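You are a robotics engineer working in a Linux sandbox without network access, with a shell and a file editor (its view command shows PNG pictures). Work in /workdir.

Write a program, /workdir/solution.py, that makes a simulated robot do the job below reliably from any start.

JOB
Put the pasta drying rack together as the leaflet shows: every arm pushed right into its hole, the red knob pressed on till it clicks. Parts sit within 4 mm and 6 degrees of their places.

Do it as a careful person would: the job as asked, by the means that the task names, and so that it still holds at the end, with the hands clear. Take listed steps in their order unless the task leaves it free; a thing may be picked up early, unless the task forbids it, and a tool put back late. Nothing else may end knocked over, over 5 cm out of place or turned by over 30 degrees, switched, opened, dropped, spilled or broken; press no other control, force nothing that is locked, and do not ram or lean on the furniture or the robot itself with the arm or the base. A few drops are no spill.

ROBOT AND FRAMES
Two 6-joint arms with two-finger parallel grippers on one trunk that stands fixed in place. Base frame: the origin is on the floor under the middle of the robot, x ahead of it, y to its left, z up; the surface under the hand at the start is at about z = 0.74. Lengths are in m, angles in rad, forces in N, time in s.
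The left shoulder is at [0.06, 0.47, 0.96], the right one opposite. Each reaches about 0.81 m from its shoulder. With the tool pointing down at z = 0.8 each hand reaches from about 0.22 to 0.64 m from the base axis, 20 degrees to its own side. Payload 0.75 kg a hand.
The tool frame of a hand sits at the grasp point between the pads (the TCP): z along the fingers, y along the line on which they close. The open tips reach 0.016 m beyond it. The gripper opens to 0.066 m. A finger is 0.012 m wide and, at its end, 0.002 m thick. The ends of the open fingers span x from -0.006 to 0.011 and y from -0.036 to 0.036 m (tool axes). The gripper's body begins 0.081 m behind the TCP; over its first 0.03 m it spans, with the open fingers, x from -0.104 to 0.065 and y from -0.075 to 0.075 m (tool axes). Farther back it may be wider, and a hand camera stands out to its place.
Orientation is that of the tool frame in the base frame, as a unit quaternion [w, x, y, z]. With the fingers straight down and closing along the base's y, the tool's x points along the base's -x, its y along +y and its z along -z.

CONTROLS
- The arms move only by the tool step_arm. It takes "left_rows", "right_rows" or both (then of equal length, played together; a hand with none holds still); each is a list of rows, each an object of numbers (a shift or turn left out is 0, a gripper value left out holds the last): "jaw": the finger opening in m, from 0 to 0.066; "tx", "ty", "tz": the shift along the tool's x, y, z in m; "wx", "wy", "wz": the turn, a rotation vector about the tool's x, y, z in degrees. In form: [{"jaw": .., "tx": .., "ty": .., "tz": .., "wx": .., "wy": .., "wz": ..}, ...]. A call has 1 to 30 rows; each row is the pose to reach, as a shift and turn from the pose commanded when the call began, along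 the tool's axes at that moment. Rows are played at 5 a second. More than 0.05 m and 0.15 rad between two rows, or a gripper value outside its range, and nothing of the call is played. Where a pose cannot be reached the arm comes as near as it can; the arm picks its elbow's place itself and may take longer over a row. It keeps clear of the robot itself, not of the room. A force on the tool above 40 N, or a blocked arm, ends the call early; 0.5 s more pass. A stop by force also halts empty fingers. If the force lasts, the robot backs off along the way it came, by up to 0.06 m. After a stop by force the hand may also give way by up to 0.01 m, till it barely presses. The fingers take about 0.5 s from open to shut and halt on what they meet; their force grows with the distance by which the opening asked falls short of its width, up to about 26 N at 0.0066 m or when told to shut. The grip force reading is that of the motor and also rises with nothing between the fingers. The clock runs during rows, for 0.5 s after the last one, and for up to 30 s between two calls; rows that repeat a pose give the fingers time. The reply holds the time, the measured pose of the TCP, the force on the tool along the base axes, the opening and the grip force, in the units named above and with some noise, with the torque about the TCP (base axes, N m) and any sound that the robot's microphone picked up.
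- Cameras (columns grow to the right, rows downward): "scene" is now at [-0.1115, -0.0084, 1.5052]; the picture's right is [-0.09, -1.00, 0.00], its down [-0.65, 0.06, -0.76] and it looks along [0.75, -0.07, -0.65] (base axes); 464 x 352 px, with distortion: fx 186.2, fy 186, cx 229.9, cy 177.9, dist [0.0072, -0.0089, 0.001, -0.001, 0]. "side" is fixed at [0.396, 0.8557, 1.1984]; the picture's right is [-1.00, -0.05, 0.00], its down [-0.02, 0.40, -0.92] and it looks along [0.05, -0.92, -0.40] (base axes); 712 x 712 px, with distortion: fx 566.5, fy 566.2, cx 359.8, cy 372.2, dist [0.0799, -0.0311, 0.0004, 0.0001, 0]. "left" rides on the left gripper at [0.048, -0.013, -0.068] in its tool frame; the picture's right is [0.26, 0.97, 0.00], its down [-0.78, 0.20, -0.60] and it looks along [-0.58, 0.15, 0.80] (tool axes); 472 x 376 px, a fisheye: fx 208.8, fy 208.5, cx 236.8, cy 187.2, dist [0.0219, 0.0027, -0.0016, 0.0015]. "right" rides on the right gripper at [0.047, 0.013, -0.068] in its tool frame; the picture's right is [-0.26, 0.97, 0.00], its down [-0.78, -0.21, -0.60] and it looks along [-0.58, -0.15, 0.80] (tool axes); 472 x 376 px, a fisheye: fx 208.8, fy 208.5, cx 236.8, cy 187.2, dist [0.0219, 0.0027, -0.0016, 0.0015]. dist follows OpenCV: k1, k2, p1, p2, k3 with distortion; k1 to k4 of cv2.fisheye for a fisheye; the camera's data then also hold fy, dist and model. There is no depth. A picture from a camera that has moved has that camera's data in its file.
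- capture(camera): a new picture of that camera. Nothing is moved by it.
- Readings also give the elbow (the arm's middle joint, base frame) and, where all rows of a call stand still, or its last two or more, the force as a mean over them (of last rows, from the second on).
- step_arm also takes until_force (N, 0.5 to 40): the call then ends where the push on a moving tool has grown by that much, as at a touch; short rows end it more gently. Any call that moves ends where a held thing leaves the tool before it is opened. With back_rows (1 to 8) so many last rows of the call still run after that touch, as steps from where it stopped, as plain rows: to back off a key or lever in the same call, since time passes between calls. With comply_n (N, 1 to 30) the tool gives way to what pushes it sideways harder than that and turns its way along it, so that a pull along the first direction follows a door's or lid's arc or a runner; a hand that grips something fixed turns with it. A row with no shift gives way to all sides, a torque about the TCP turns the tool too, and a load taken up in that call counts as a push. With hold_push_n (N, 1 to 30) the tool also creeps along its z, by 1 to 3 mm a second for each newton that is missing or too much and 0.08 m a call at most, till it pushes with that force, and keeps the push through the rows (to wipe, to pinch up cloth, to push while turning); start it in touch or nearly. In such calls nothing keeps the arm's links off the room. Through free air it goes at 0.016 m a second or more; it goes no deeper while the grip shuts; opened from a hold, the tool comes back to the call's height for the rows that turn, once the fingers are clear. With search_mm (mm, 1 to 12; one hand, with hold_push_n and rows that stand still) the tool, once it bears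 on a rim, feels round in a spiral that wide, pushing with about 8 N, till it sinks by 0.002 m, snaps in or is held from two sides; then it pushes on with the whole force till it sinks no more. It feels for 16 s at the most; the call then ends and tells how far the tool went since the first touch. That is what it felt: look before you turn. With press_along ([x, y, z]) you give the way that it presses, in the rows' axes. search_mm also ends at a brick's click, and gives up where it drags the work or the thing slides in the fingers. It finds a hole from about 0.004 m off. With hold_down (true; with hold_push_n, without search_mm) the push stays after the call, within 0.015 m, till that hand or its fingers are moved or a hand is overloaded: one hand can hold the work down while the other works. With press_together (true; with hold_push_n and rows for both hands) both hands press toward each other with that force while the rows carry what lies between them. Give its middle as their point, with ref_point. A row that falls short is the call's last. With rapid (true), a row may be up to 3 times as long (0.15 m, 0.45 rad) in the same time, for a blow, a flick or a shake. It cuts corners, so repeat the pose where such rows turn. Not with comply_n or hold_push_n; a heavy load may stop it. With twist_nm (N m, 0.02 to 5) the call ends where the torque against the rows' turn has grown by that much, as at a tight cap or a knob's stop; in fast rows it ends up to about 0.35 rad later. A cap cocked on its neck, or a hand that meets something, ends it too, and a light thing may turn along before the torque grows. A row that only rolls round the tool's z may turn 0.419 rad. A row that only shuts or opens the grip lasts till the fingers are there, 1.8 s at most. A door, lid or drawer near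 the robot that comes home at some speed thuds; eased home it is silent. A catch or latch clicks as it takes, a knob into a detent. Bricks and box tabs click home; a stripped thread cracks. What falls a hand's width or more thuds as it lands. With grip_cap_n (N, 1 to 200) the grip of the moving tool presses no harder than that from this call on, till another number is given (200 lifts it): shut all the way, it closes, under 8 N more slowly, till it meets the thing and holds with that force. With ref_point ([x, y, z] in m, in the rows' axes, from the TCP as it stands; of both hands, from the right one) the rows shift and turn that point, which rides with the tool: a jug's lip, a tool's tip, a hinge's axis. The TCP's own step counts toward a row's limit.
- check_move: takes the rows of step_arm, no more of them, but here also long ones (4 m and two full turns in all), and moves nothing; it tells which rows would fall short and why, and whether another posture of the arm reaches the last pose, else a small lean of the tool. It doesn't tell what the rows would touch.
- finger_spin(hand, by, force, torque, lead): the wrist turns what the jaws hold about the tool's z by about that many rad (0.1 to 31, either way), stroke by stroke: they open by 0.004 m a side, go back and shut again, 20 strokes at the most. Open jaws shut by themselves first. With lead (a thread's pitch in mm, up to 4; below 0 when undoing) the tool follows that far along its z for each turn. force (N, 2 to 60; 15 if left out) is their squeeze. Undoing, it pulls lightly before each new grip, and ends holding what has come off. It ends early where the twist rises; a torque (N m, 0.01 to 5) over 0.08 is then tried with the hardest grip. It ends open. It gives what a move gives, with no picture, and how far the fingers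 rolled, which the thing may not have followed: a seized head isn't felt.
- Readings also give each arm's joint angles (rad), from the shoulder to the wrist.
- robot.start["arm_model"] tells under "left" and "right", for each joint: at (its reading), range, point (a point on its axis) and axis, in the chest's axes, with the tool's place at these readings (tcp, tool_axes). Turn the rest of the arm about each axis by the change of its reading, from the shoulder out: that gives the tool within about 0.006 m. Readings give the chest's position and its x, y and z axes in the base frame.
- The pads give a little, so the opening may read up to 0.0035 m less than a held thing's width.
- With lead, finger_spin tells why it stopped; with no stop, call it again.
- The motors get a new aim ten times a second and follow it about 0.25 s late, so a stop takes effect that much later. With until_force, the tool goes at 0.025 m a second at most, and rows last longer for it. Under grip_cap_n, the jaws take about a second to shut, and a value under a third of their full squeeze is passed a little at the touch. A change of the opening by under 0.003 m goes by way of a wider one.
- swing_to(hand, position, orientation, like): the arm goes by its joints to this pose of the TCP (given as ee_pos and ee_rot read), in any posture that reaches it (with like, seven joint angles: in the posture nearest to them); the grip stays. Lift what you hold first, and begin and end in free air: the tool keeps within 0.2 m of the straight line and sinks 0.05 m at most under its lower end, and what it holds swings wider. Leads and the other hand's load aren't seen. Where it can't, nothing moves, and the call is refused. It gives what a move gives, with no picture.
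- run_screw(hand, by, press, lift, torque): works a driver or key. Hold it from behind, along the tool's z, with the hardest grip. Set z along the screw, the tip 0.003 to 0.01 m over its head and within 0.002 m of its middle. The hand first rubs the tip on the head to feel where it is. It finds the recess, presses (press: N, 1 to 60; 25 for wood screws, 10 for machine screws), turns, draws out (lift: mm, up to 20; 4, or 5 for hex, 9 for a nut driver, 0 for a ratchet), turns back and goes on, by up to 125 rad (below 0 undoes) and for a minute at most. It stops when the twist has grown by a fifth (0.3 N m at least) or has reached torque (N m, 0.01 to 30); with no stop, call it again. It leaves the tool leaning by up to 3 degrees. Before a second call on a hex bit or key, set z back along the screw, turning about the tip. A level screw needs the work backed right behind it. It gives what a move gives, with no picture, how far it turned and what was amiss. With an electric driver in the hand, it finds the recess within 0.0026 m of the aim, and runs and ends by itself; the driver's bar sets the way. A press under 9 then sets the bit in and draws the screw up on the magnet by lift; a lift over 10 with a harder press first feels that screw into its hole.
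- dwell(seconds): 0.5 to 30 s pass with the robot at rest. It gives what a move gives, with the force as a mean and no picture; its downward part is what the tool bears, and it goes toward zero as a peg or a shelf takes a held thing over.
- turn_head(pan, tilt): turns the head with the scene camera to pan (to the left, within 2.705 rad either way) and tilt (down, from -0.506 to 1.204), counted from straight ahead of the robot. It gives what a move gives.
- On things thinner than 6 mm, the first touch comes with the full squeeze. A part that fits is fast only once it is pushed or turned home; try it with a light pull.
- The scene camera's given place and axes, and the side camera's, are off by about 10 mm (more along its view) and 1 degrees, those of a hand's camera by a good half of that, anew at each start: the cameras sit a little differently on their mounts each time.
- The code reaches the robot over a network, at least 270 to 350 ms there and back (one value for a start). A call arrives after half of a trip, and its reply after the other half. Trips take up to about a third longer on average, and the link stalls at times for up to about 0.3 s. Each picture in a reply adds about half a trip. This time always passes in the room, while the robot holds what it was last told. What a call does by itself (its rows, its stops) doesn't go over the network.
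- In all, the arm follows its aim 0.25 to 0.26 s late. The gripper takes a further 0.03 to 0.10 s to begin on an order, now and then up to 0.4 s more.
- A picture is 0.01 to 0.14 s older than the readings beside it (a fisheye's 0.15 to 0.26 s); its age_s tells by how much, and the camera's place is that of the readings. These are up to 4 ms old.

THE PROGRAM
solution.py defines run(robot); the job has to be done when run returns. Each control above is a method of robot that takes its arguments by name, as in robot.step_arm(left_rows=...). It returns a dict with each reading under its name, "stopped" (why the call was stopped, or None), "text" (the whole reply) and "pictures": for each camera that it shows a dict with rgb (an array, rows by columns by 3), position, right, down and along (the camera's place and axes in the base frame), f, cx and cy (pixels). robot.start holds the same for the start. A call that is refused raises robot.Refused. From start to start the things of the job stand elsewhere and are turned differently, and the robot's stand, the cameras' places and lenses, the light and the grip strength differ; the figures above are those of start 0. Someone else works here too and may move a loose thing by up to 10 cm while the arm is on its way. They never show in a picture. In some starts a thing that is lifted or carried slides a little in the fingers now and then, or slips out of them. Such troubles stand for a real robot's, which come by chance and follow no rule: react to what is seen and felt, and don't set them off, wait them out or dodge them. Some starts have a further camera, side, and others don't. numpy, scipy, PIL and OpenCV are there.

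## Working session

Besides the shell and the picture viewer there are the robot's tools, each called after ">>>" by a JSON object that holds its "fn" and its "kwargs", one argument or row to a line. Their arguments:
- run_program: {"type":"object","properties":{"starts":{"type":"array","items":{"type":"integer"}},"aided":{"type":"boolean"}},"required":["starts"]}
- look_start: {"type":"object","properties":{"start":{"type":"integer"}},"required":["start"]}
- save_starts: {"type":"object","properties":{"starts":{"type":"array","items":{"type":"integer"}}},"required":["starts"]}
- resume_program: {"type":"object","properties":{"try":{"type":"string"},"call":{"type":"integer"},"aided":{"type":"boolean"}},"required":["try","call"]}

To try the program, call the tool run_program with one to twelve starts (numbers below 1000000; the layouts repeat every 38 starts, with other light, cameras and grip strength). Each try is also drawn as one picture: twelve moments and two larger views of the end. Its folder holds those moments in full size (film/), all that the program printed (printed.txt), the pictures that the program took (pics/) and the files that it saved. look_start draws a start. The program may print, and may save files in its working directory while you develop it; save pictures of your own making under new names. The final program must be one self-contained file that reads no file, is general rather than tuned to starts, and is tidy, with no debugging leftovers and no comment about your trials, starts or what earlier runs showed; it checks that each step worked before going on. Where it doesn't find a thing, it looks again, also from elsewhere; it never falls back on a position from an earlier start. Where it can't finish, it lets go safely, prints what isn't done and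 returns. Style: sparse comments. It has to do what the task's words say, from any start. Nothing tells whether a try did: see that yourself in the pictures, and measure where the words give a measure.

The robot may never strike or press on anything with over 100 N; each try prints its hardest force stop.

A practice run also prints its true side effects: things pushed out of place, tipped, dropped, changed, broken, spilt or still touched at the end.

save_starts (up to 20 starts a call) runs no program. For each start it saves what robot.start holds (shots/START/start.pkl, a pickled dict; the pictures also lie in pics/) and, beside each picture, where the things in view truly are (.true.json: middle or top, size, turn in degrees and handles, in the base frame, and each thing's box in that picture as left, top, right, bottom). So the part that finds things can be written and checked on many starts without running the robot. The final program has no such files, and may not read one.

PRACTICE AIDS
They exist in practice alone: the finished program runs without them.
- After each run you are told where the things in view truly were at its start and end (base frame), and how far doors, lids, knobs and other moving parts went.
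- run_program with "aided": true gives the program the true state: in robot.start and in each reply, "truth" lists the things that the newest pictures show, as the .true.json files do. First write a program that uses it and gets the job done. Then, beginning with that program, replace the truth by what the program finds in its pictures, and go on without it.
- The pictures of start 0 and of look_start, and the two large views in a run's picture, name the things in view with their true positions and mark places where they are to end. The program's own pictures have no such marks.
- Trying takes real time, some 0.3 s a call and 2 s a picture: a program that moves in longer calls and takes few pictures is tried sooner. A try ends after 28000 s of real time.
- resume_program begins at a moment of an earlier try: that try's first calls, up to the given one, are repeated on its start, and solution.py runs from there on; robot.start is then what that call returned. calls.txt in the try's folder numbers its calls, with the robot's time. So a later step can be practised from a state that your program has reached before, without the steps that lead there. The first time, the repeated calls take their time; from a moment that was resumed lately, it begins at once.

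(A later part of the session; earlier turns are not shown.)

```bash
cd /workdir; cat src/f_joint.py src/z_run.py exp/dev.py exp/short.py
```

```text
# ---------------------------------------------------------------- fitting one part into another

@dataclass(eq=False)
class Part:
    name: str
    shape: object
    lead_shape: object  # what shows of it from the side while it is held
    sunk_shape: object  # and once it is in its hole
    balls: np.ndarray
    width: float
    jaw: float
    tip: np.ndarray  # the end that goes in first, with z pointing the way in
    depth: float
    slant: float  # how far askew it may enter


DOWN = turn(X * np.pi)
POST = Part("post", post_shape, post_shape, partial(post_shape, tenon=False),
            rod(Z * 0.02, Z * 0.228, 0.021), 2 * POST_R, OPEN, DOWN, TENON_LENGTH, 1.8 * DEG)
DOWEL = Part("arm", dowel_shape, partial(dowel_shape, span=(0.032, DOWEL_HALF)), partial(dowel_shape, span=(-DOWEL_HALF, 0.043)),
             rod(-Z * 0.069, Z * 0.069, 0.0065), 2 * DOWEL_R, 0.042, frame(Z * DOWEL_HALF), HOLE_DEPTH, 1.4 * DEG)
KNOB = Part("knob", knob_shape, knob_shape, partial(knob_shape, peg=False),
            np.array([[0, 0, 0.027, 0.0185], [0, 0, 0.005, 0.007]]), 0.035, OPEN, DOWN, PEG_LENGTH, 2.5 * DEG)
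DITHER = np.array([[0, 0], [0, 0], [1, 0], [-1, 0], [0, 1], [0, -1]]) * 0.0015


def locate(view, shape, T, cov, what, wide=False):
    fit = view.search(shape, T, cov) if wide else view.follow(shape, T, cov)
    if fit.share < 0.45 + 0.015 * fit.surprise:
        raise Unseen(f"the {what} wasn't seen where it should be")
    return fit


def felt(arm, wide=True):
    """Looks how the held part sits in the fingers, where it may have slid or swung."""
    view, A = arm.look(), adjoint(inv(arm.held))
    guess, slide = view.tool @ arm.held, 0.004 if not wide else 0.016 if arm.part is POST else 0.008
    cov = A @ spread([slide, 0.001, slide], [0.02, 0.12, 0.02]) @ A.T
    fit = locate(view, arm.part.shape, guess, cov, "held " + arm.part.name, wide)
    arm.held = inv(view.tool) @ (fit.pose if arm.part is POST else respun(fit.pose, guess))
    return view, fit


class Joint:
    """A held part on its way into a hole of the site, with the other hand looking on from the side."""

    def __init__(self, arm, watcher, shape, site, seen, hole):
        self.arm, self.watcher, self.part = arm, watcher, arm.part
        self.shape, self.seen, self.last, self.hole = shape, seen, seen, hole
        self.target, self.tip = site @ hole, arm.held @ arm.part.tip

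    def offset(self):
        """The tip's pose in the hole's frame, by the arm's readings."""
        return inv(self.target) @ self.arm.pose @ self.tip

    def compare(self, view, site, part):
        """The tip's pose in the hole's frame as one picture shows it, and its covariance."""
        tip = part.pose @ self.part.tip
        offset = inv(site.pose @ self.hole) @ tip
        A, B, ray = adjoint(inv(tip) @ site.pose), adjoint(inv(self.part.tip)), np.r_[view.eye(tip), 0, 0, 0]
        cov = A @ inv(site.info) @ A.T + B @ inv(part.info) @ B.T + np.outer(ray, ray) * (0.003 * norm(ray) / self.part.width) ** 2
        return offset if self.part is POST else respun(offset, np.eye(4)), cov + spread(0.0003, 0.004)

    def covering(self, T):
        return [shell(placed(T, self.part.balls))] + list(finger_hulls(T @ inv(self.arm.held), self.arm.width))

    def side_view(self):
        """The watcher's picture, the site in it, and where the readings put the part."""
        view = self.watcher.look()
        guess = self.seen @ self.hole @ self.offset() @ inv(self.part.tip)
        site = locate(view.without(self.covering(guess)), self.shape, self.last, spread(0.003, 0.025), "hole")
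        self.last = site.pose
        return view, site, guess

    def own_view(self, view, part, offset, cov):
        guess, A = part.pose @ self.part.tip @ inv(offset) @ inv(self.hole), adjoint(self.hole)
        view = view.without(self.covering(part.pose)[:1])
        try:
            return [self.compare(view, locate(view, self.shape, guess, A @ (cov + spread(0.002, 0.02)) @ A.T, "hole"), part)]
        except Unseen:
            return []

    def measure(self, wide=False):
        before = self.arm.held
        own = felt(self.arm, wide) if wide or self.part is not POST else None
        self.tip = self.arm.held @ inv(before) @ self.tip
        view, site, guess = self.side_view()
        cov = spread(*((0.009, 0.05) if wide else (0.003, 0.025)), self.part.tip[:3, 3])
        view = view if wide else view.without(self.covering(guess)[1:])
        estimates = [self.compare(view, site, locate(view, self.part.lead_shape, guess, cov, self.part.name, wide))]
        if self.part is not POST:
            estimates += self.own_view(*own, *estimates[0])
        self.seen, self.tip = site.pose, inv(self.arm.pose) @ self.target @ fuse(estimates)

    def progress(self):
        """How deep the tip is in, and how far the hole has given way."""
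        view, site, T = self.side_view()
        if self.part is not DOWEL:
            cov = spread(0.003, 0.025, self.part.tip[:3, 3])
            T = locate(view.without(self.covering(T)[1:]), self.part.sunk_shape, T, cov, self.part.name).pose
        tip, moved_hole = (inv(site.pose @ self.hole) @ T @ self.part.tip)[:3, 3], inv(self.seen @ self.hole) @ site.pose @ self.hole
        return (tip[2] if norm(tip[:2]) < 0.007 else 0), moved_hole[2, 3]

    def stand_off(self, distance):
        self.arm.slide(self.target @ frame(-Z * distance) @ inv(self.tip))

    def creep(self, aside, advance):
        self.arm.nudge(self.target[:3, :3] @ np.r_[0.8 * (aside - self.offset()[:2, 3]), advance])

    def push(self, distance):
        n = int(abs(distance) / 0.004) + 1
        self.arm.play([frame(self.target[:3, 2] * distance * (k + 1) / n) @ self.arm.command for k in range(n)])

    def align(self):
        for k in range(5):
            self.stand_off(0.013)
            self.measure()
            x = gap(frame(-Z * 0.013), self.offset())
            if norm(x[:3]) < 0.005 and norm(x[3:]) < self.part.slant * (1 + k / 4):
                return
        raise Trouble(f"the {self.part.name} wouldn't line up")

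    def enter(self):
        """Gets the tip a little way into the hole."""
        self.measure(wide=True)
        for aside in DITHER:
            self.align()
            for k in range(7):
                x = self.offset()[:3, 3]
                if x[2] > -0.005 and norm(x[:2] - aside) < 0.0007:
                    break
                self.creep(aside, np.clip(0.6 * (-0.003 - x[2]), -0.003, 0.004))
            for _ in range(3):
                self.creep(aside, 0.004)
            depth, give = self.progress()
            if 0.0025 < depth <= 0.006:
                self.push(0.005)
                depth, give = self.progress()
            if depth > 0.006:
                return depth
        self.stand_off(0.03)
        raise Trouble(f"the {self.part.name} wouldn't go in")

    def drive(self, depth):
        """Pushes on until the part bottoms; a dowel is in when the post, which has some play, leans with it."""
        self.push(self.part.depth - depth + 0.002)
        for _ in range(6):
            before, (depth, give) = depth, self.progress()
            if self.part is POST and (depth > self.part.depth - 0.002 or depth < before + 0.0005):
                break
            if depth > self.part.depth - 0.001 and give > 0.002 or give > 0.004 + 0.07 * self.hole[2, 3]:
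                break
            self.push(0.004)
        return depth


def run(robot):
    Job(robot).assemble()
import pickle,time,traceback,sys
np.set_printoptions(precision=4, suppress=True, linewidth=200)
SPENT={}; LOG=[]; NOTES=[]; DEV=open('dev.txt','w'); T0=time.time(); ROB=[None]; JOB=[None]
def say(*a): print('%4d'%(len(LOG)-1),*a,file=DEV,flush=True)
class Logged:
    def __init__(s,r):
        s._r=r; s.start=r.start; s.Refused=r.Refused; LOG.append(('start',{},r.start)); s.truth=r.start.get('truth') or []; ROB[0]=s; s.known={}; s.watch()
    def watch(s):
        for n in ('rack foot','rack post','top knob'):
            for t in s.thing(n):
                c=np.array(t['centre'])
                if n in s.known and norm(c-s.known[n])>0.02 and c[2]<0.88 and (n!='top knob' or c[2]<.78): say('MOVED',n,s.known[n],c,t['tilt'])
                s.known[n]=c
    def __getattr__(s,n):
        f=getattr(s._r,n)
        def g(**k):
            t0=time.time()
            try: o=f(**k); SPENT[n]=SPENT.get(n,0)+time.time()-t0
            except s.Refused as e: say("REFUSED",n,e); raise
            LOG.append((n,k,o))
            if o.get('pictures') and 'truth' in o: s.truth=o['truth']; s.watch()
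            ex=[l for l in o['text'].split('\n') if not l.startswith(('t:','left_','right_','chest','head','taken','left joints allow','right joints allow','every row'))]
            if ex: say('NOTE',n,ex)
            return o
        return g
    def thing(s,n): return [t for t in s.truth if t['name']==n]
def mm(x): return (np.asarray(x)*np.repeat([1000,1/DEG],3)[:len(x)]).round(1)
def tr(n):
    return [(t['centre'],t['yaw'],t['tilt']) for t in ROB[0].thing(n) if n!='drying arm' or t['centre'][2]>.8]
def true_depths():
    r=ROB[0]; p=r.thing('rack post'); f=r.known.get('rack foot')
    if not p or f is None: return None
    c=np.array(p[0]['centre']); out={}
    for t in r.thing('drying arm'):
        d=np.array(t['centre'])
        if d[2]>.83:
            ax=c+(c-f)*[1,1,0]*(d[2]-c[2])/0.105; i=int(round((d[2]-0.8505)/0.01662)); out[i]=round(1000*(0.095-norm((d-ax)[:2])),1)
    return dict(sorted((k,float(v)) for k,v in out.items()))
def hook(cls,name,after=None,before=None):
    f=getattr(cls,name) if cls else globals()[name]
    def g(*a,**k):
        if before: before(*a,**k)
        o=f(*a,**k)
        if after: after(o,*a,**k)
        return o
    setattr(cls,name,g) if cls else globals().__setitem__(name,g)
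_vi=View.__init__
def _init(s,*a,**k): _vi(s,*a,**k); s.call=len(LOG)-1
View.__init__=_init
def keep(view,shape,fit,tag): NOTES.append(dict(call=view.call,tag=tag,share=fit.share,T=fit.pose,cam=view.pose,uv=np.float32(view.project(apply(fit.pose,shape(view.eye(fit.pose))[:,:3])))))
_loc=locate
def locate(view,shape,T,cov,what,wide=False):
    fit=view.search(shape,T,cov) if wide else view.follow(shape,T,cov)
    keep(view,shape,fit,what); NOTES[-1].update(prior=T,cov=cov,free=np.packbits(view.free>0.5))
    if wide or fit.share<0.6 or fit.surprise>6: say('   see',what,'%.2f %.0f'%(fit.share,fit.surprise),mm(gap(T,fit.pose)))
    class V:
        search=follow=staticmethod(lambda *a:fit)
    return _loc(V,shape,T,cov,what,wide)
hook(Joint,'compare',lambda o,s,v,a,b:say('     cmp %.2f %.2f'%(a.share,b.share),mm(gap(np.eye(4),o[0])),'sd',mm(np.sqrt(np.diag(o[1])))[:5],'read',mm(gap(np.eye(4),s.offset()))[:5]))
hook(Joint,'progress',lambda o,s:say('   progress',mm(np.array(o)),true_depths() if s.part is DOWEL else tr({POST:'rack post',KNOB:'top knob'}[s.part]),[t[2] for t in tr('rack post')]))
hook(Joint,'creep',lambda o,s,*a:say('      creep',mm(s.offset()[:3,3])))
hook(Job,'survey',lambda o,s:say('SURVEY t=%d real=%d'%(s.state['t'],time.time()-T0),'foot',s.foot[:2,3],tr('rack foot'),{p.name:len(v) for p,v in s.spots.items()},true_depths()))
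hook(Job,'close_on',lambda o,s,arm,part,*a:say('  gripped',arm.side,part.name,arm.width,mm(gap(a[-1],inv(o)))))
hook(Job,'turn_rack',lambda o,s,a:say('  turned',s.rack[:2,3],'%.0f'%(heading(s.rack[:,0])/DEG),tr('rack post'),tr('rack foot')),lambda s,a:say('TURN %.0f'%(a/DEG),'%.0f'%(heading(s.rack[:,0])/DEG),tr('rack post')))
def _g(o,s,view,rack,i):
    say('  gauge',i,None if o[0] is None else '%.1f'%(1000*o[0]),true_depths())
    if o[0] is not None: keep(view,DOWEL.sunk_shape,Fit(o[1],0,1,0,0),'gauge')
hook(Job,'gauge',_g)
hook(Job,'recover',None,lambda s:(say('TROUBLE',repr(sys.exc_info()[1]),[(f.name,f.lineno) for f in traceback.extract_tb(sys.exc_info()[2])][1:])))
def _a(s,step,*a):
    JOB[0]=s; say('STEP',step.__name__,a)
    st={k:v for k,v in s.__dict__.items() if k in KEEP}; st['arms']=[{k:v for k,v in arm.__dict__.items() if k in('command','bias','mount','camera_fix')} for arm in s.arms]
    STATES[len(LOG)-1]=pickle.dumps((step.__name__,a,st))
STATES={}; KEEP=('skew','foot','rack','count','empty')
hook(Job,'attempt',None,_a)
def main(r): Job(r).assemble()
def run(robot):
    try: main(Logged(robot))
    except Exception: say(traceback.format_exc()); print('CRASH',repr(sys.exc_info()[1]))
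    finally:
        say('END real=%d'%(time.time()-T0),{k:int(v) for k,v in SPENT.items()}); pickle.dump(LOG,open('log.pkl','wb')); pickle.dump(NOTES,open('notes.pkl','wb')); pickle.dump(STATES,open('states.pkl','wb'))
def main(r):
    j=Job(r); j.attempt(j.prepare); j.attempt(j.register); j.attempt(j.set_post)
    for i in range(2): j.attempt(j.set_dowel,i)
```

```bash
cd /workdir; cat src/g_job.py
```

```text
# ---------------------------------------------------------------- the job

BOARD_TOP, FOOT_TOP = TABLE + BOARD_HEIGHT, TABLE + FOOT_HEIGHT
SEAT = frame(-Z * TENON_LENGTH)
FACING = {"left": 112.5 * DEG, "right": -112.5 * DEG}


@dataclass
class Spot:
    """Where a part seems to be, with the free height under the place to grip it."""
    name: str
    pose: np.ndarray
    under: float


def grasps(part, spot):
    """Ways to take the part, as cost, the part's pose, and the tool's pose in the part's frame."""
    standing = spot.pose[2, 2] > 0.9
    if part is DOWEL:
        ends, height, roll, angles = (np.eye(4), DOWN), 0.015, np.pi, (45, 55, 65)
    else:
        height = 0.028 if part is KNOB else 0.2 if standing else 0.15
        ends, roll, angles = (np.eye(4),), 0, (145, 135, 125, 155, 115) if standing else (125, 115, 135, 105)
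    for end, (rank, angle) in itertools.product(ends, enumerate(angles)):
        T = spot.pose @ end
        for way in np.arange(24) * 15 * DEG if standing else [heading(-T[2])]:
            G = frame(Z * height) @ turn(Z * way) @ turn(Y * angle * DEG) @ turn(Z * roll)
            across, _, along = np.abs((T @ G)[2, :3])
            short = max(0.014 - (spot.under - 0.0005 - 0.005 * across) / max(along, 0.3), 0.005 * (part is KNOB))
            yield 0.1 * rank, T, G @ frame(-PAD - Z * min(short, 0.012))


def entry(part, H, G):
    return [H @ frame(Z * d) @ inv(part.tip) @ G for d in (-0.055 if part is POST else -0.035, 0, part.depth + 0.012)]


def vantage(target, azimuth, elevation, distance):
    """The tool's pose that shows target just clear of the fingertips."""
    R = aim(azimuth, elevation + 19 * DEG)
    return frame(target - distance * aim(azimuth, elevation)[:, 2], R) @ frame([-0.048, 0, 0.068])


class Job(Rig):
    def __init__(self, robot):
        super().__init__(robot)
        self.skew, self.foot, self.rack, self.count = np.zeros(3), None, None, 0
        self.spots, self.empty = {}, []

    def holder(self):
        return next((arm for arm in self.arms if arm.part), None)

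    def park(self):
        for arm in sorted(self.arms, key=lambda arm: -arm.pose[2, 3]):
            T = frame(np.array([0.33, -0.44, 1.13]) * arm.flip, aim(0, 55 * DEG))
            if norm(gap(arm.pose, T)[:3]) > 0.03:
                arm.travel(arm.inverse(T)[0][0, 0])

    def prepare(self):
        for arm in self.arms:
            arm.rise()
        self.park()
        self.call("turn_head", pan=0, tilt=0.85)
        for arm in self.arms:
            arm.grip(OPEN)
            if not arm.calibrate():
                raise Trouble(f"the {arm.side} camera doesn't show its fingers")

    # -------------------------------------------------------- looking

    def register(self):
        """Measures the head camera's error by comparing where it and a hand's camera see the foot."""
        self.skew = np.zeros(3)
        self.survey()
        centre = self.foot[:3, 3]
        posts = [spot.pose[1, 3] for spot in self.spots[POST][:1]]
        arm = self.right if posts and posts[0] > centre[1] else self.left
        self.watch(arm, centre, heading(centre - arm.shoulder), 50 * DEG, 0.34)
        self.see_foot(arm)

    def survey(self):
        """Finds where everything is, roughly, from the head camera."""
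        self.park()
        view = View(self.picture("scene"))
        view.pose = frame(self.skew) @ view.pose
        scene = Overview(view)
        feet = scene.scan("foot", FOOT_STENCIL, stances(FOOT_TOP, 87, 3), 0.4)
        if not feet:
            raise Unseen("the foot wasn't found")
        self.foot = feet[0][1]
        boards = [T for _, T in scene.scan("board", BOARD_STENCIL, stances(BOARD_TOP, 357, 3), 0.75, 0.17)[:2]]
        rungs = [B @ T for B in boards for T in RUNGS if scene.rate("board", RUNG_STENCIL, B @ T) > 0.25]
        knobs = scene.scan("knob", KNOB_STENCIL, stances(TABLE + 0.006), 0.35)
        posts = [] if self.rack is not None else scene.scan("wood", POST_STENCIL, stances(TABLE + 0.003), 0.45)
        self.spots = {DOWEL: [Spot(f"arm {k}", T, 0.018) for k, T in enumerate(rungs)],
                      KNOB: [Spot(f"knob {k}", T, 0.028) for k, (_, T) in enumerate(knobs)],
                      POST: [Spot(f"post {k}", T, 0.2) for k, (_, T) in enumerate(posts)]}
        self.slabs = [(self.foot, (FOOT_HALF, FOOT_HALF))] + [(T, (0.155, 0.095)) for T in boards]
        self.bodies = {}
        for part, spots in self.spots.items():
            spots[:] = [] if self.holder() and self.holder().part is part and part is not DOWEL else spots
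            spots.sort(key=lambda spot: sum(norm(spot.pose[:3, 3] - p) < 0.025 for p in self.empty))
            self.bodies.update({spot.name: placed(spot.pose, part.balls) for spot in spots[:8 if part is DOWEL else 1]})
        if self.rack is not None:
            shift = np.r_[self.foot[:2, 3] - self.rack[:2, 3], 0]
            self.note_rack(frame(shift) @ self.rack if norm(shift) > 0.02 else self.rack)

    def note_rack(self, T):
        self.rack = T
        arms = [placed(H, rod(Z * 0.005, -Z * 0.117, 0.007)) for H in HOLES[:self.count]]
        self.bodies["rack"] = placed(T, np.vstack([POST.balls] + arms))

    def rack_shape(self, eye):
        return rack_shape(eye, self.count)

    def see_rack(self, arm, yaw=0.06):
        view = arm.look()
        fit = locate(view, self.rack_shape, self.rack, view.doubt(self.rack, 0.008, yaw), "rack", True)
        self.note_rack(view.upright(fit.pose, FOOT_TOP - TENON_LENGTH))
        return fit.pose

    def recognise(self, view, part, spot):
        T = spot.pose
        if part is POST:
            T = locate(view, plain_post_shape, T, view.doubt(T, 0.02), "post", True).pose
            cov = spread(0.003, [0.02, 0.02, 0.15], Z * 0.2)
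            fit = best_fit(view.refine(post_shape, T @ turn(Z * a), cov) for a in np.arange(30) * 12 * DEG)
            return locate(view, post_shape, fit.pose, cov, "post").pose
        shape = (lambda eye: dowel_shape(eye, -1)) if part is DOWEL else part.shape
        return respun(locate(view, shape, T, view.doubt(T, 0.012, 0.05), part.name, True).pose, T)

    def watch(self, arm, target, azimuth, elevation, distance, keep_off=NOTHING):
        """Takes the camera as near to the wanted view of target as it can get with room to spare."""
        changes = lattice(np.arange(-60, 61, 10) * DEG, np.arange(0, 41, 10) * DEG, (0, 0.02, 0.04))
        poses = [[vantage(target, azimuth + a, elevation + e, distance + d)] for a, e, d in changes]
        q, ease = (np.concatenate(x) for x in zip(arm.ease(poses, 0), arm.ease(poses, 1)))
        q, cost = q[ease > 0.04, 0], (np.tile(np.abs(changes) @ [1, 1.2, 8], 2) - ease)[ease > 0.04]
        self.bodies["other hand"] = keep_off
        try:
            room = self.room(arm, q, OPEN, ignore=("other arm",)) if len(q) else np.zeros(0)
            if not (room > 0.012).any():
                raise Trouble(f"the {arm.side} hand has nowhere to look from")
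            cost += 60 * (0.03 - room).clip(0) + 100 * (room <= 0.012) + 0.04 * np.abs(q - arm.q).sum(1)
        finally:
            del self.bodies["other hand"]
        arm.travel(q[cost.argmin()], OPEN)

    # -------------------------------------------------------- taking and leaving

    def entries(self, arm, part, G, holes):
        """For each way into a hole: its cost, and the postures along it."""
        q, ease = arm.ease([entry(part, H, G) for _, H in holes])
        return np.array([c for c, _ in holes]) - 3 * ease + 0.15 * np.abs(q[:, 1, 3]) + 100 * (ease < 0.04), q

    def plan(self, arm, part, spot, holes):
        """The best grasp that the arm can reach and also bring to a hole: cost, part's pose, grasp, posture before it."""
        options = list(grasps(part, spot))
        q, ease = arm.ease([[T @ G @ frame(-Z * 0.04), T @ G, frame(Z * 0.07) @ T @ G] for _, T, G in options])
        best = (100,)
        for k in np.flatnonzero(ease > 0.04):
            cost, T, G = options[k]
            cost += self.entries(arm, part, G, holes)[0].min() - 3 * ease[k] + 0.15 * abs(q[k, 1, 3])
            if cost < best[0]:
                room = self.room(arm, q[k], part.jaw, ignore=(spot.name, "other arm")).min()
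                cost += 60 * max(0.004 - room, 0) + 100 * (room < -0.012)
                best = min(best, (cost, T, G, q[k, 0]), key=lambda option: option[0])
        return best

    def close_on(self, arm, part, shape, T, G):
        """Homes in on the part from a little way off, and grips it."""
        for back in (0.015, 0):
            view = arm.look()
            pose = locate(view, shape, T, view.doubt(T, 0.002), part.name, back > 0).pose
            T = pose if part is POST else respun(pose, T)
            arm.slide(T @ G @ frame(-Z * back))
        arm.settle(T @ G, 0.0015, 3)
        held = inv(arm.pose) @ T
        arm.grip(part.width + 0.007)
        arm.grip(0)
        if not -0.006 < arm.width - part.width < 0.002:
            self.let_go(arm, part)
            raise Trouble(f"the fingers missed the {part.name}")
        return frame(-Y * apply(held, G[:3, 3] * Z)[1]) @ held

    def fetch(self, arm, part, spot, holes):
        cost, T, G, q = self.plan(arm, part, spot, holes)
        above = [arm.trace([T @ G @ frame(-Z * 0.07), frame(Z * up) @ T @ G @ frame(-Z * back)], q)
                 for up, back in ((0.05, 0.1), (0.02, 0.1), (0.02, 0.07))]
        arm.travel(next((path[-1] for path in above if path is not None), q), part.jaw)
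        try:
            spot = Spot(spot.name, self.recognise(arm.look(), part, spot), spot.under)
        except Unseen:
            self.empty.append(spot.pose[:3, 3])
            raise
        self.bodies[spot.name] = placed(spot.pose, part.balls)
        best = self.plan(arm, part, spot, holes)
        if best[0] > 50:
            raise Trouble(f"the {part.name} is out of reach")
        _, T, G, q = best
        arm.travel(q)
        arm.held = self.close_on(arm, part, (lambda eye: dowel_shape(eye, -1)) if part is DOWEL else part.shape, T, G)
        arm.part = part
        del self.bodies[spot.name]
        arm.slide(frame(Z * 0.07) @ arm.pose)
        felt(arm)

    def fetch_any(self, part, holes):
        if not self.spots[part]:
            raise Unseen(f"the {part.name} wasn't found")
        spot = self.spots[part][0]
        cost, arm = min(((self.plan(arm, part, spot, holes)[0], arm) for arm in self.arms), key=lambda option: option[0])
        if cost > 50:
            self.empty.append(spot.pose[:3, 3])
            raise Trouble(f"the {part.name} is out of reach")
        self.fetch(arm, part, spot, holes)
        return arm

    def let_go(self, arm, part):
        arm.slide(arm.pose, free=False)
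        arm.part = None
        arm.grip(part.width + 0.007)
        arm.grip(part.jaw)
        arm.slide(arm.pose @ frame(-Z * 0.05))

    # -------------------------------------------------------- the steps

    def bring(self, arm, holes, see, side, elevation, distance):
        """Sets up the other hand to watch, then carries the held part to the hole."""
        watcher, part = self.other(arm), arm.part
        seen = site = None
        for _ in range(4):
            options = holes()
            cost, q = self.entries(arm, part, inv(arm.held), options)
            k = cost.argmin()
            if cost[k] > 50:
                raise Stuck(f"the {part.name} can't be brought to its hole like this")
            H = options[k][1]
            if seen is not None and norm(gap(H, before)[:3]) < 0.015 and norm(gap(H, before)[3:]) < 0.3:
                break
            before, hand = H, arm.forward(q[k, 0])
            target = apply(H, -Z * 0.025) + Z * 0.02 if part is DOWEL else H[:3, 3]
            self.watch(watcher, target, heading(hand[:3, 2]) + side * arm.flip[1] * -1, elevation, distance,
                       np.vstack(arm.body(q[k], arm.width, arm.load)))
            site, seen = see(watcher)
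        arm.travel(q[k, 0])
        return watcher, site, seen, inv(site) @ H

    def see_foot(self, arm):
        view = arm.look()
        fit = locate(view, foot_shape, self.foot, view.doubt(self.foot, 0.02, 0.07), "foot", True)
        foot = view.upright(fit.pose, FOOT_TOP)
        self.skew, self.foot = self.skew + foot[:3, 3] - self.foot[:3, 3], foot
        return foot, fit.pose

    def sockets(self):
        """The four ways the post fits the foot; those that face the first hole to a hand cost least."""
        return [(0.4 * min(abs(wrap(heading((self.foot @ Q)[:, 0]) - way)) for way in FACING.values()), self.foot @ Q @ DOWN)
                for Q in QUARTERS]

    def set_post(self):
        self.survey()
        arm = self.holder() or self.fetch_any(POST, self.sockets())
        watcher, site, seen, hole = self.bring(arm, self.sockets, self.see_foot, 100 * DEG, 35 * DEG, 0.165)
        joint = Joint(arm, watcher, foot_shape, site, seen, hole)
        joint.drive(joint.enter())
        self.let_go(arm, POST)
        self.note_rack(site @ hole @ DOWN @ SEAT)
        view, seat = watcher.look(), joint.seen @ hole @ DOWN @ SEAT
        x = gap(seat, locate(view, self.rack_shape, seat, spread(0.005, 0.04), "post", True).pose)
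        if abs(x[2]) > 0.004 or norm(x[:2]) > 0.007:
            self.rack = None
            raise Trouble("the post isn't down in the foot")

    def turn_rack(self, angle):
        """Turns the rack by the top of its post, by as much of the angle as one stroke allows."""
        options, tracks, centre = [], [], frame(self.rack[:3, 3])
        for share, (rank, pitch), way in itertools.product((1, 0.7, 0.5, 0.3), enumerate((50, 40, 60)), np.arange(24) * 15 * DEG):
            G, stroke = frame(Z * 0.232, aim(way, pitch * DEG)) @ frame(-PAD), angle * share + np.sign(angle) * 5 * DEG
            track = [self.rack @ turn(Z * a) @ G for a in np.linspace(0, stroke, 9)]
            tracks.append([frame(Z * 0.02) @ track[0] @ frame(-Z * 0.06)] + track + [track[-1] @ frame(-Z * 0.05)])
            options.append((2 * (1 - share) + 0.1 * rank, G, stroke))
        choices = []
        for arm in self.arms:
            q, ease = arm.ease(tracks)
            choices += [(options[k][0] - 2 * ease[k] + 0.1 * np.abs(q[k, :, 3]).max(), arm, q[k, 0], *options[k][1:])
                        for k in np.flatnonzero(ease > 0.1)]
        if not choices:
            raise Trouble("the rack is out of reach")
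        _, arm, q, G, stroke = min(choices, key=lambda choice: choice[0])
        arm.travel(q, OPEN)
        T = self.see_rack(arm)
        arm.slide(T @ G @ frame(-Z * 0.035))
        self.close_on(arm, POST, self.rack_shape, T, G)
        start, centre = arm.pose, frame(apply(arm.pose, PAD))
        try:
            arm.slide(*[centre @ turn(Z * a) @ inv(centre) @ start for a in np.linspace(0, stroke, 30)[1:]], free=False)
        finally:
            made = rotvec(arm.pose @ inv(start))[2]
            self.note_rack(self.rack @ turn(Z * np.sign(made) * max(abs(made) - 4 * DEG, 0)))
            self.let_go(arm, POST)
        self.see_rack(arm, 0.12)

    def needed_turn(self, arm, i):
        """How far to turn the rack so that the arm can work at hole i."""
        G = next(grasps(DOWEL, Spot("", frame(R=aim(0, 0)), 1)))[2]
        off = wrap(FACING[arm.side] - heading(-(self.rack @ HOLES[i])[:, 2]))
        angles = np.r_[0, off + np.arange(-40, 41, 5) * DEG]
        ease = arm.ease([entry(DOWEL, self.rack @ turn(Z * a) @ HOLES[i], G) for a in angles])[1]
        if abs(off) < 28 * DEG and ease[0] > 0.1:
            return 0
        near = np.minimum(np.minimum(ease[1:-2], ease[2:-1]), ease[3:])
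        return angles[2:-1][np.argmax(near - 0.25 * np.abs(angles[2:-1] - off))]

    def face(self, arm, i):
        for _ in range(6):
            angle = self.needed_turn(arm, i)
            if not angle:
                return
            self.turn_rack(angle)
            self.park()
        raise Trouble("the rack wouldn't turn")

    def fetch_dowel(self, i):
        options = []
        for arm in self.arms:
            angle = self.needed_turn(arm, i)
            holes = [(0, self.rack @ turn(Z * angle) @ HOLES[i])]
            for spot in self.spots[DOWEL]:
                tried = sum(norm(spot.pose[:3, 3] - p) < 0.025 for p in self.empty)
                options.append((self.plan(arm, DOWEL, spot, holes)[0] + abs(angle) + 3 * tried, arm, spot))
        cost, arm, spot = min(options, key=lambda option: option[0], default=(100, None, None))
        if cost > 50:
            raise Unseen("no arm was found within reach")
        self.face(arm, i)
        self.fetch(arm, DOWEL, spot, [(0, self.rack @ HOLES[i])])
        return arm

    def gauge(self, view, rack, i):
        """How deep arm i sits in its hole; None if it doesn't show."""
        H, cov = rack @ HOLES[i], spread([0.001, 0.001, 0.002], 0.025, Z * 0.05)
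        fit = best_fit(view.refine(DOWEL.sunk_shape, H @ frame(Z * (d - DOWEL_HALF)), cov) for d in np.arange(0.003, 0.034, 0.003))
        return (apply(inv(H) @ fit.pose, Z * DOWEL_HALF)[2], fit.pose) if fit.share > 0.45 else (None, None)

    def set_dowel(self, i):
        self.survey()
        arm = self.holder() or self.fetch_dowel(i)

        def see(watcher):
            seen = self.see_rack(watcher)
            return self.rack, seen

        watcher, site, seen, hole = self.bring(arm, lambda: [(0, self.rack @ HOLES[i])], see, 80 * DEG, 8 * DEG, 0.15)
        joint = Joint(arm, watcher, lambda eye: rack_shape(eye, i), site, seen, hole)
        joint.drive(joint.enter())
        self.count = i + 1
        self.note_rack(self.rack)
        self.let_go(arm, DOWEL)
        for eye in (watcher, arm):
            view = eye.look()
            fit = locate(view, self.rack_shape, self.rack, view.doubt(self.rack, 0.005, 0.04), "rack", True)
            self.gauge(view, fit.pose, i)
            if eye is watcher:
                self.note_rack(view.upright(fit.pose, FOOT_TOP - TENON_LENGTH))

    def crowns(self):
        return [(0, self.rack @ frame(Z * POST_LENGTH) @ turn(Z * a) @ DOWN) for a in np.arange(24) * 15 * DEG]

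    def set_knob(self):
        self.survey()
        arm = self.holder() or self.fetch_any(KNOB, self.crowns())

        def see(watcher):
            seen = self.see_rack(watcher)
            return self.rack, seen

        watcher, site, seen, hole = self.bring(arm, self.crowns, see, 105 * DEG, 15 * DEG, 0.145)
        joint, snaps = Joint(arm, watcher, self.rack_shape, site, seen, hole), self.snaps
        joint.enter()
        for force in (4, 8, 14, 22):
            if self.snaps == snaps:
                self.call("step_arm", **{arm.side + "_rows": [{}] * 10}, hold_push_n=force, press_along=(-arm.command[2, :3]).tolist())
        arm.resync()
        self.let_go(arm, KNOB)
        if self.snaps == snaps:
            raise Trouble("the knob didn't click")

    # -------------------------------------------------------- carrying on after trouble

    def recover(self):
        for arm in self.arms:
            if arm.part and arm.width < arm.part.width - 0.007:
                arm.part = None
            try:
                if not arm.part:
                    arm.grip(max(arm.width, 0.042))
                arm.slide(frame(Z * 0.03) @ arm.pose @ frame(-Z * 0.03))
            except Trouble:
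                continue

    def attempt(self, step, *arguments):
        for left in range(5, -1, -1):
            try:
                return step(*arguments)
            except Trouble:
                if not left:
                    raise
                self.recover()

    def assemble(self):
        self.attempt(self.prepare)
        self.attempt(self.register)
        self.attempt(self.set_post)
        for i in range(8):
            self.attempt(self.set_dowel, i)
        self.attempt(self.set_knob)
        self.attempt(self.park)
```

```bash
cd /workdir; cat tools/dv.py tools/lay.py tools/nv.py tools/jt.py tools/sub.py tools/cases.py tools/st.py; ls runs | tail -20; ls; df -h /workdir | tail -1
```

```text
import sys,glob,pickle,json,time
sys.path.insert(0,'/workdir/tools')
for f in sorted(glob.glob('/workdir/src/[a-y]_*.py')): exec(compile(open(f).read(),f,'exec'))
np.set_printoptions(precision=4, suppress=True, linewidth=170)
import cam
def q2R(q): return Rotation.from_quat([q[1],q[2],q[3],q[0]]).as_matrix()
def tool(o,h): return frame(o[h+'_ee_pos'],q2R(o[h+'_ee_rot']))
def load(run): return pickle.load(open(glob.glob(f'/workdir/runs/{run}*/log.pkl')[0],'rb'))
def shots(L,c):
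    last=None
    for i,l in enumerate(L):
        n,o=l[0],l[2]
        if 'left_ee_pos' in o: last=o
        if n=='capture' and c in o['pictures']: yield i,o['pictures'][c],last,o.get('truth')
def draw(v,items,sc=2,gamma=1):
    im=cv2.resize((255*(v.rgb[...,::-1]/255)**gamma*(0.7+0.3*v.free[...,None])).astype(np.uint8),None,fx=sc,fy=sc,interpolation=cv2.INTER_CUBIC)
    for (shape,T),c in zip(items,[(255,0,0),(0,255,0),(255,255,0),(255,0,255),(0,0,255)]*9):
        for u in v.project(apply(T,shape(v.eye(T))[:,:3])): cv2.circle(im,tuple(int(a) for a in np.clip((u+0.5)*sc,-1e4,1e4)),1,c,-1)
    return im
def crop(im,c,half,sc):
    c=np.clip((np.array(c)+.5)*sc,0,[im.shape[1],im.shape[0]]).astype(int); return cv2.copyMakeBorder(im,half,half,half,half,0)[c[1]:c[1]+2*half,c[0]:c[0]+2*half]
def sheet(ims,cols,out='/workdir/tmp/a.png',labels=None):
    h=max(i.shape[0] for i in ims); w=max(i.shape[1] for i in ims); S=np.zeros(((len(ims)+cols-1)//cols*h,cols*w,3),np.uint8)
    for k,im in enumerate(ims):
        im=im.copy()
        if labels: cv2.putText(im,str(labels[k]),(3,14),0,0.5,(0,255,0),1)
        S[k//cols*h:k//cols*h+im.shape[0],k%cols*w:k%cols*w+im.shape[1]]=im
    cv2.imwrite(out,S)
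def bundle(items,mk,g0,gs,iters=6,scale=None,reaches=(2,2)):
    # items: [view,T,cov,prior,arg]; mk(g,arg)->shape ; shared parameters g
    g=np.array(g0,float); gs=np.array(gs,float); n=len(g)
    for it in range(iters):
        Hs=np.diag(gs**-2.); bs=(g0-g)/gs**2; sh=[]
        for I in items:
            v,T,cov,prior,arg=I; f=v.refine(mk(g,arg),T,cov,reaches,prior); I[1]=T=f.pose; sh.append(f.share); eye=v.eye(T)
            E=mk(g,arg)(eye); uv,nr,pol,J=v.linearise(T,E); off,w,seen=v.probe(uv,nr,pol,2); w=w/(1+(off/0.7)**2)**2
            try: Jg=np.stack([((mk(g+np.eye(n)[i]*1e-6,arg)(eye)[:,:3]-E[:,:3])*J[:,:3]).sum(1)/1e-6 for i in range(n)],1)
            except ValueError: continue
            A=np.c_[Jg,J]; H=A.T@(A*w[:,None]); b=A.T@(w*off); H[n:,n:]+=inv(cov)*.5; b[n:]+=inv(cov)*.5@gap(T,prior)
            K=H[:n,n:]@inv(H[n:,n:]); Hs+=H[:n,:n]-K@H[n:,:n]; bs+=b[:n]-K@b[n:]
        g=g+np.linalg.solve(Hs,bs); print(it,'share %.3f'%np.mean(sh),(g*(1000 if scale is None else np.array(scale))).round(2))
    print('sd',(np.sqrt(np.diag(inv(Hs)))*0.3*(1000 if scale is None else np.array(scale))).round(2))
    return g
def notes(run): return pickle.load(open(glob.glob(f'/workdir/runs/{run}*/notes.pkl')[0],'rb'))
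def noteview(L,n):
    c=[k for k in L[n['call']][2]['pictures']][0]; v=View(L[n['call']][2]['pictures'][c],n.get('cam'))
    if 'tool' in n:
        v=v.without(finger_hulls(n['tool'],n['width']))
    return v
def commands(L,upto):
    cmd={s:tool(L[0][2],s) for s in ('left','right')}
    for n,k,o in L[:upto+1]:
        if n=='swing_to': cmd[k['hand']]=frame(k['position'],q2R(k['orientation']))
        for s in cmd:
            if n=='step_arm' and s+'_rows' in k:
                x=k[s+'_rows'][-1]; cmd[s]=cmd[s]@twist(np.array([x.get(a,0) for a in ('tx','ty','tz','wx','wy','wz')])*np.repeat([1,DEG],3))
    return cmd
def nview(L,n):
    v=View(list(L[n['call']][2]['pictures'].values())[0],n['cam'])
    if 'free' in n: v.free=np.float32(np.unpackbits(n['free'])[:v.free.size].reshape(v.free.shape))
    return v
import glob,json,pickle,numpy as np
def layout(s):
    things={}
    for f in glob.glob(f'/workdir/shots/{s}/pics/*.true.json'):
        j=json.load(open(f)); j=j if isinstance(j,list) else j.get('things',j)
        for t in j: things[(t['name'],tuple(t['centre']))]=t
    out={}
    for (n,c),t in things.items(): out.setdefault(n,[]).append((np.array(c),t['yaw']))
    return out
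# usage: nv.py RUN call[,call...] [half] [scale] : overlays of notes (fit: green/cyan, prior guess: red)
exec(open('/workdir/tools/dv.py').read())
run=sys.argv[1]; L=load(run); N=notes(run); ims=[]; lab=[]
half=int(sys.argv[3]) if len(sys.argv)>3 else 0; sc=float(sys.argv[4]) if len(sys.argv)>4 else 2
for c in map(int,sys.argv[2].split(',')):
    pic=list(L[c][2]['pictures'].values())[0]
    im=cv2.resize(pic['rgb'][...,::-1].copy(),None,fx=sc,fy=sc,interpolation=cv2.INTER_CUBIC); ns=[n for n in N if n['call']==c]; cen=[]
    for n,col in zip(ns,[(255,0,0),(0,200,0),(0,0,255),(255,0,255),(255,255,0)]*9):
        for u in n['uv']: cv2.circle(im,tuple(int(a) for a in np.clip((u+0.5)*sc,-1e4,1e4)),1,col,-1)
        cen.append(np.median(n['uv'],0))
    if half: im=crop(im,np.mean(cen,0) if cen else (236,188),half,sc)
    ims.append(im); lab.append('%d %s '%(c,list(L[c][2]['pictures'])[0])+' '.join('%s %.2f'%(n['tag'],n['share']) for n in ns))
sheet(ims,int(sys.argv[5]) if len(sys.argv)>5 else 2,labels=lab)
exec(open('/workdir/tools/dv.py').read())
def joint_rows(L,side):
    ch=Chain(side); cmd=tool(L[0][2],side); out=[]
    for i,(n,k,o) in enumerate(L):
        mv=False
        if n=='swing_to' and k['hand']==side: cmd=frame(k['position'],q2R(k['orientation'])); mv=True
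        if n=='step_arm' and side+'_rows' in k:
            x=k[side+'_rows'][-1]; cmd=cmd@twist(np.array([x.get(a,0) for a in ('tx','ty','tz','wx','wy','wz')])*np.repeat([1,DEG],3)); mv=True
        if mv:
            q0=np.delete(o[side+'_joint angles'],2); a=ch.trace([tool(o,side)],q0); b=ch.trace([cmd],q0)
            if a is not None and b is not None: out.append((i,n,b[0],a[0],tool(o,side),cmd,o))
    return ch,out
if __name__=='__main__':
    L=load(sys.argv[1]); ch,R=joint_rows(L,sys.argv[2]); a,b=int(sys.argv[3]),int(sys.argv[4])
    f=lambda v:' '.join('%5.1f'%x for x in v)
    for p,r in zip(R,R[1:]):
        if a<=r[0]<=b:
            up,dn=friction_band(ch,r[3][None]); print(r[0],'dc',f((r[2]-p[2])[[0,1,2,4]]*1e3),'| dq',f((r[3]-p[3])[[0,1,2,4]]*1e3),'| off',f((r[3]-r[2])[[0,1,2,4]]*1e3),'| z %.1f'%(r[4][2,3]*1e3),'F',r[6][sys.argv[2]+'_wrist_force'])
    print('up',f(up[0,[0,1,2,4]]*1e3),'down',f(dn[0,[0,1,2,4]]*1e3),r[3])
def sub(f,a,b,n=1):
    f='/workdir/'+f; s=open(f).read(); assert s.count(a)>=1,(f,a); assert n==0 or s.count(a)==n,(f,a,s.count(a)); open(f,'w').write(s.replace(a,b))
def cut(f,a,b,new):
    f='/workdir/'+f; s=open(f).read(); i=s.index(a); j=len(s) if b is None else s.index(b,i+1); open(f,'w').write(s[:i]+new+s[j:])
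# builds tmp/cases.pkl: wide-search cases with known answers
exec(open('/workdir/tools/dv.py').read())
SH={'plain':plain_post_shape,'post':post_shape,'foot':foot_shape,'dowel':dowel_shape,'rung':partial(dowel_shape,bright=-1),'lead':DOWEL.lead_shape,'knob':knob_shape}
SH.update({f'rack{k}':partial(rack_shape,count=k) for k in range(9)})
if __name__=='__main__':
    C=[]
    for run in sys.argv[1:]:
        L=load(run); N=notes(run)
        for n in N:
            if 'cov' not in n or n['share']<0.62 or np.sqrt(np.trace(n['cov'][:3,:3]))<0.012: continue
            v=nview(L,n); eye=v.eye(n['T'])
            for name,s in SH.items():
                if (name=='rung')!=(n['tag']=='arm' and len(n['uv'])==54): continue
                E=s(eye)
                if len(E)==len(n['uv']) and np.abs(v.project(apply(n['T'],E[:,:3]))-n['uv']).max()<0.1:
                    if run=='036_start5': n=dict(n,T=v.search(s,frame([0.646,0.076,0.743]),n['cov']*.25).pose)
                    C.append(dict(run=run,name=name,n=n,pic=list(L[n['call']][2]['pictures'].values())[0])); break
    import collections; print(collections.Counter(c['name'] for c in C)); pickle.dump(C,open('/workdir/tmp/cases.pkl','wb'))
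__name__='x'; exec(open('/workdir/tools/cases.py').read())
import collections
C=pickle.load(open('/workdir/tmp/cases.pkl','rb'))
def test(search,reps=2,every=1,wide=1.0):
    rng=np.random.default_rng(5); bad=collections.Counter(); tot=collections.Counter(); t=0; worse=0
    for c in C[::every]:
        n=c['n']; v=View(c['pic'],n['cam']); v.free=np.float32(np.unpackbits(n['free'])[:v.free.size].reshape(v.free.shape)); s=SH[c['name']]; key=c['name'].rstrip('012345678')
        P=apply(n['T'],s(v.eye(n['T']))[:,:3]); 
        for r in range(reps*(4 if key=='plain' else 1)):
            T=n['T']@twist(np.linalg.cholesky(n['cov'])@rng.standard_normal(6)*wide)
            t0=time.time(); f=search(v,s,T,n['cov']); t+=time.time()-t0
            g=v.refine(s,n['T'],n['cov'],(2,2),T); tot[key]+=1
            E=s(v.eye(g.pose)); uv,nr,_,J=v.linearise(g.pose,E); ok=v.sample(uv,v.free)>.9; d=np.abs(J@gap(g.pose,f.pose if key not in('plain','rung','lead','knob') else respun(f.pose,g.pose)))[ok]
            if np.percentile(d,92)>2.5 and f.share<g.share-0.03: bad[key]+=1; worse+=f.score<g.score
    print({k:f'{bad[k]}/{tot[k]}' for k in tot},'missed-better',worse,'%.2f s'%(t/sum(tot.values())),flush=True)
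033_start9
034_start0
034_start2
034_start21
034_start25
034_start29
034_start3
034_start37
034_start9
035_start30
036_start30
036_start5
037_start1
037_start12
037_start15
037_start18
037_start3
037_start5
037_start7
037_start9
__pycache__
build.sh
exp
pics
runs
shots
solution.py
src
start0
tmp
tools
/dev/vda        252G  3.0G   79G   4% /
```

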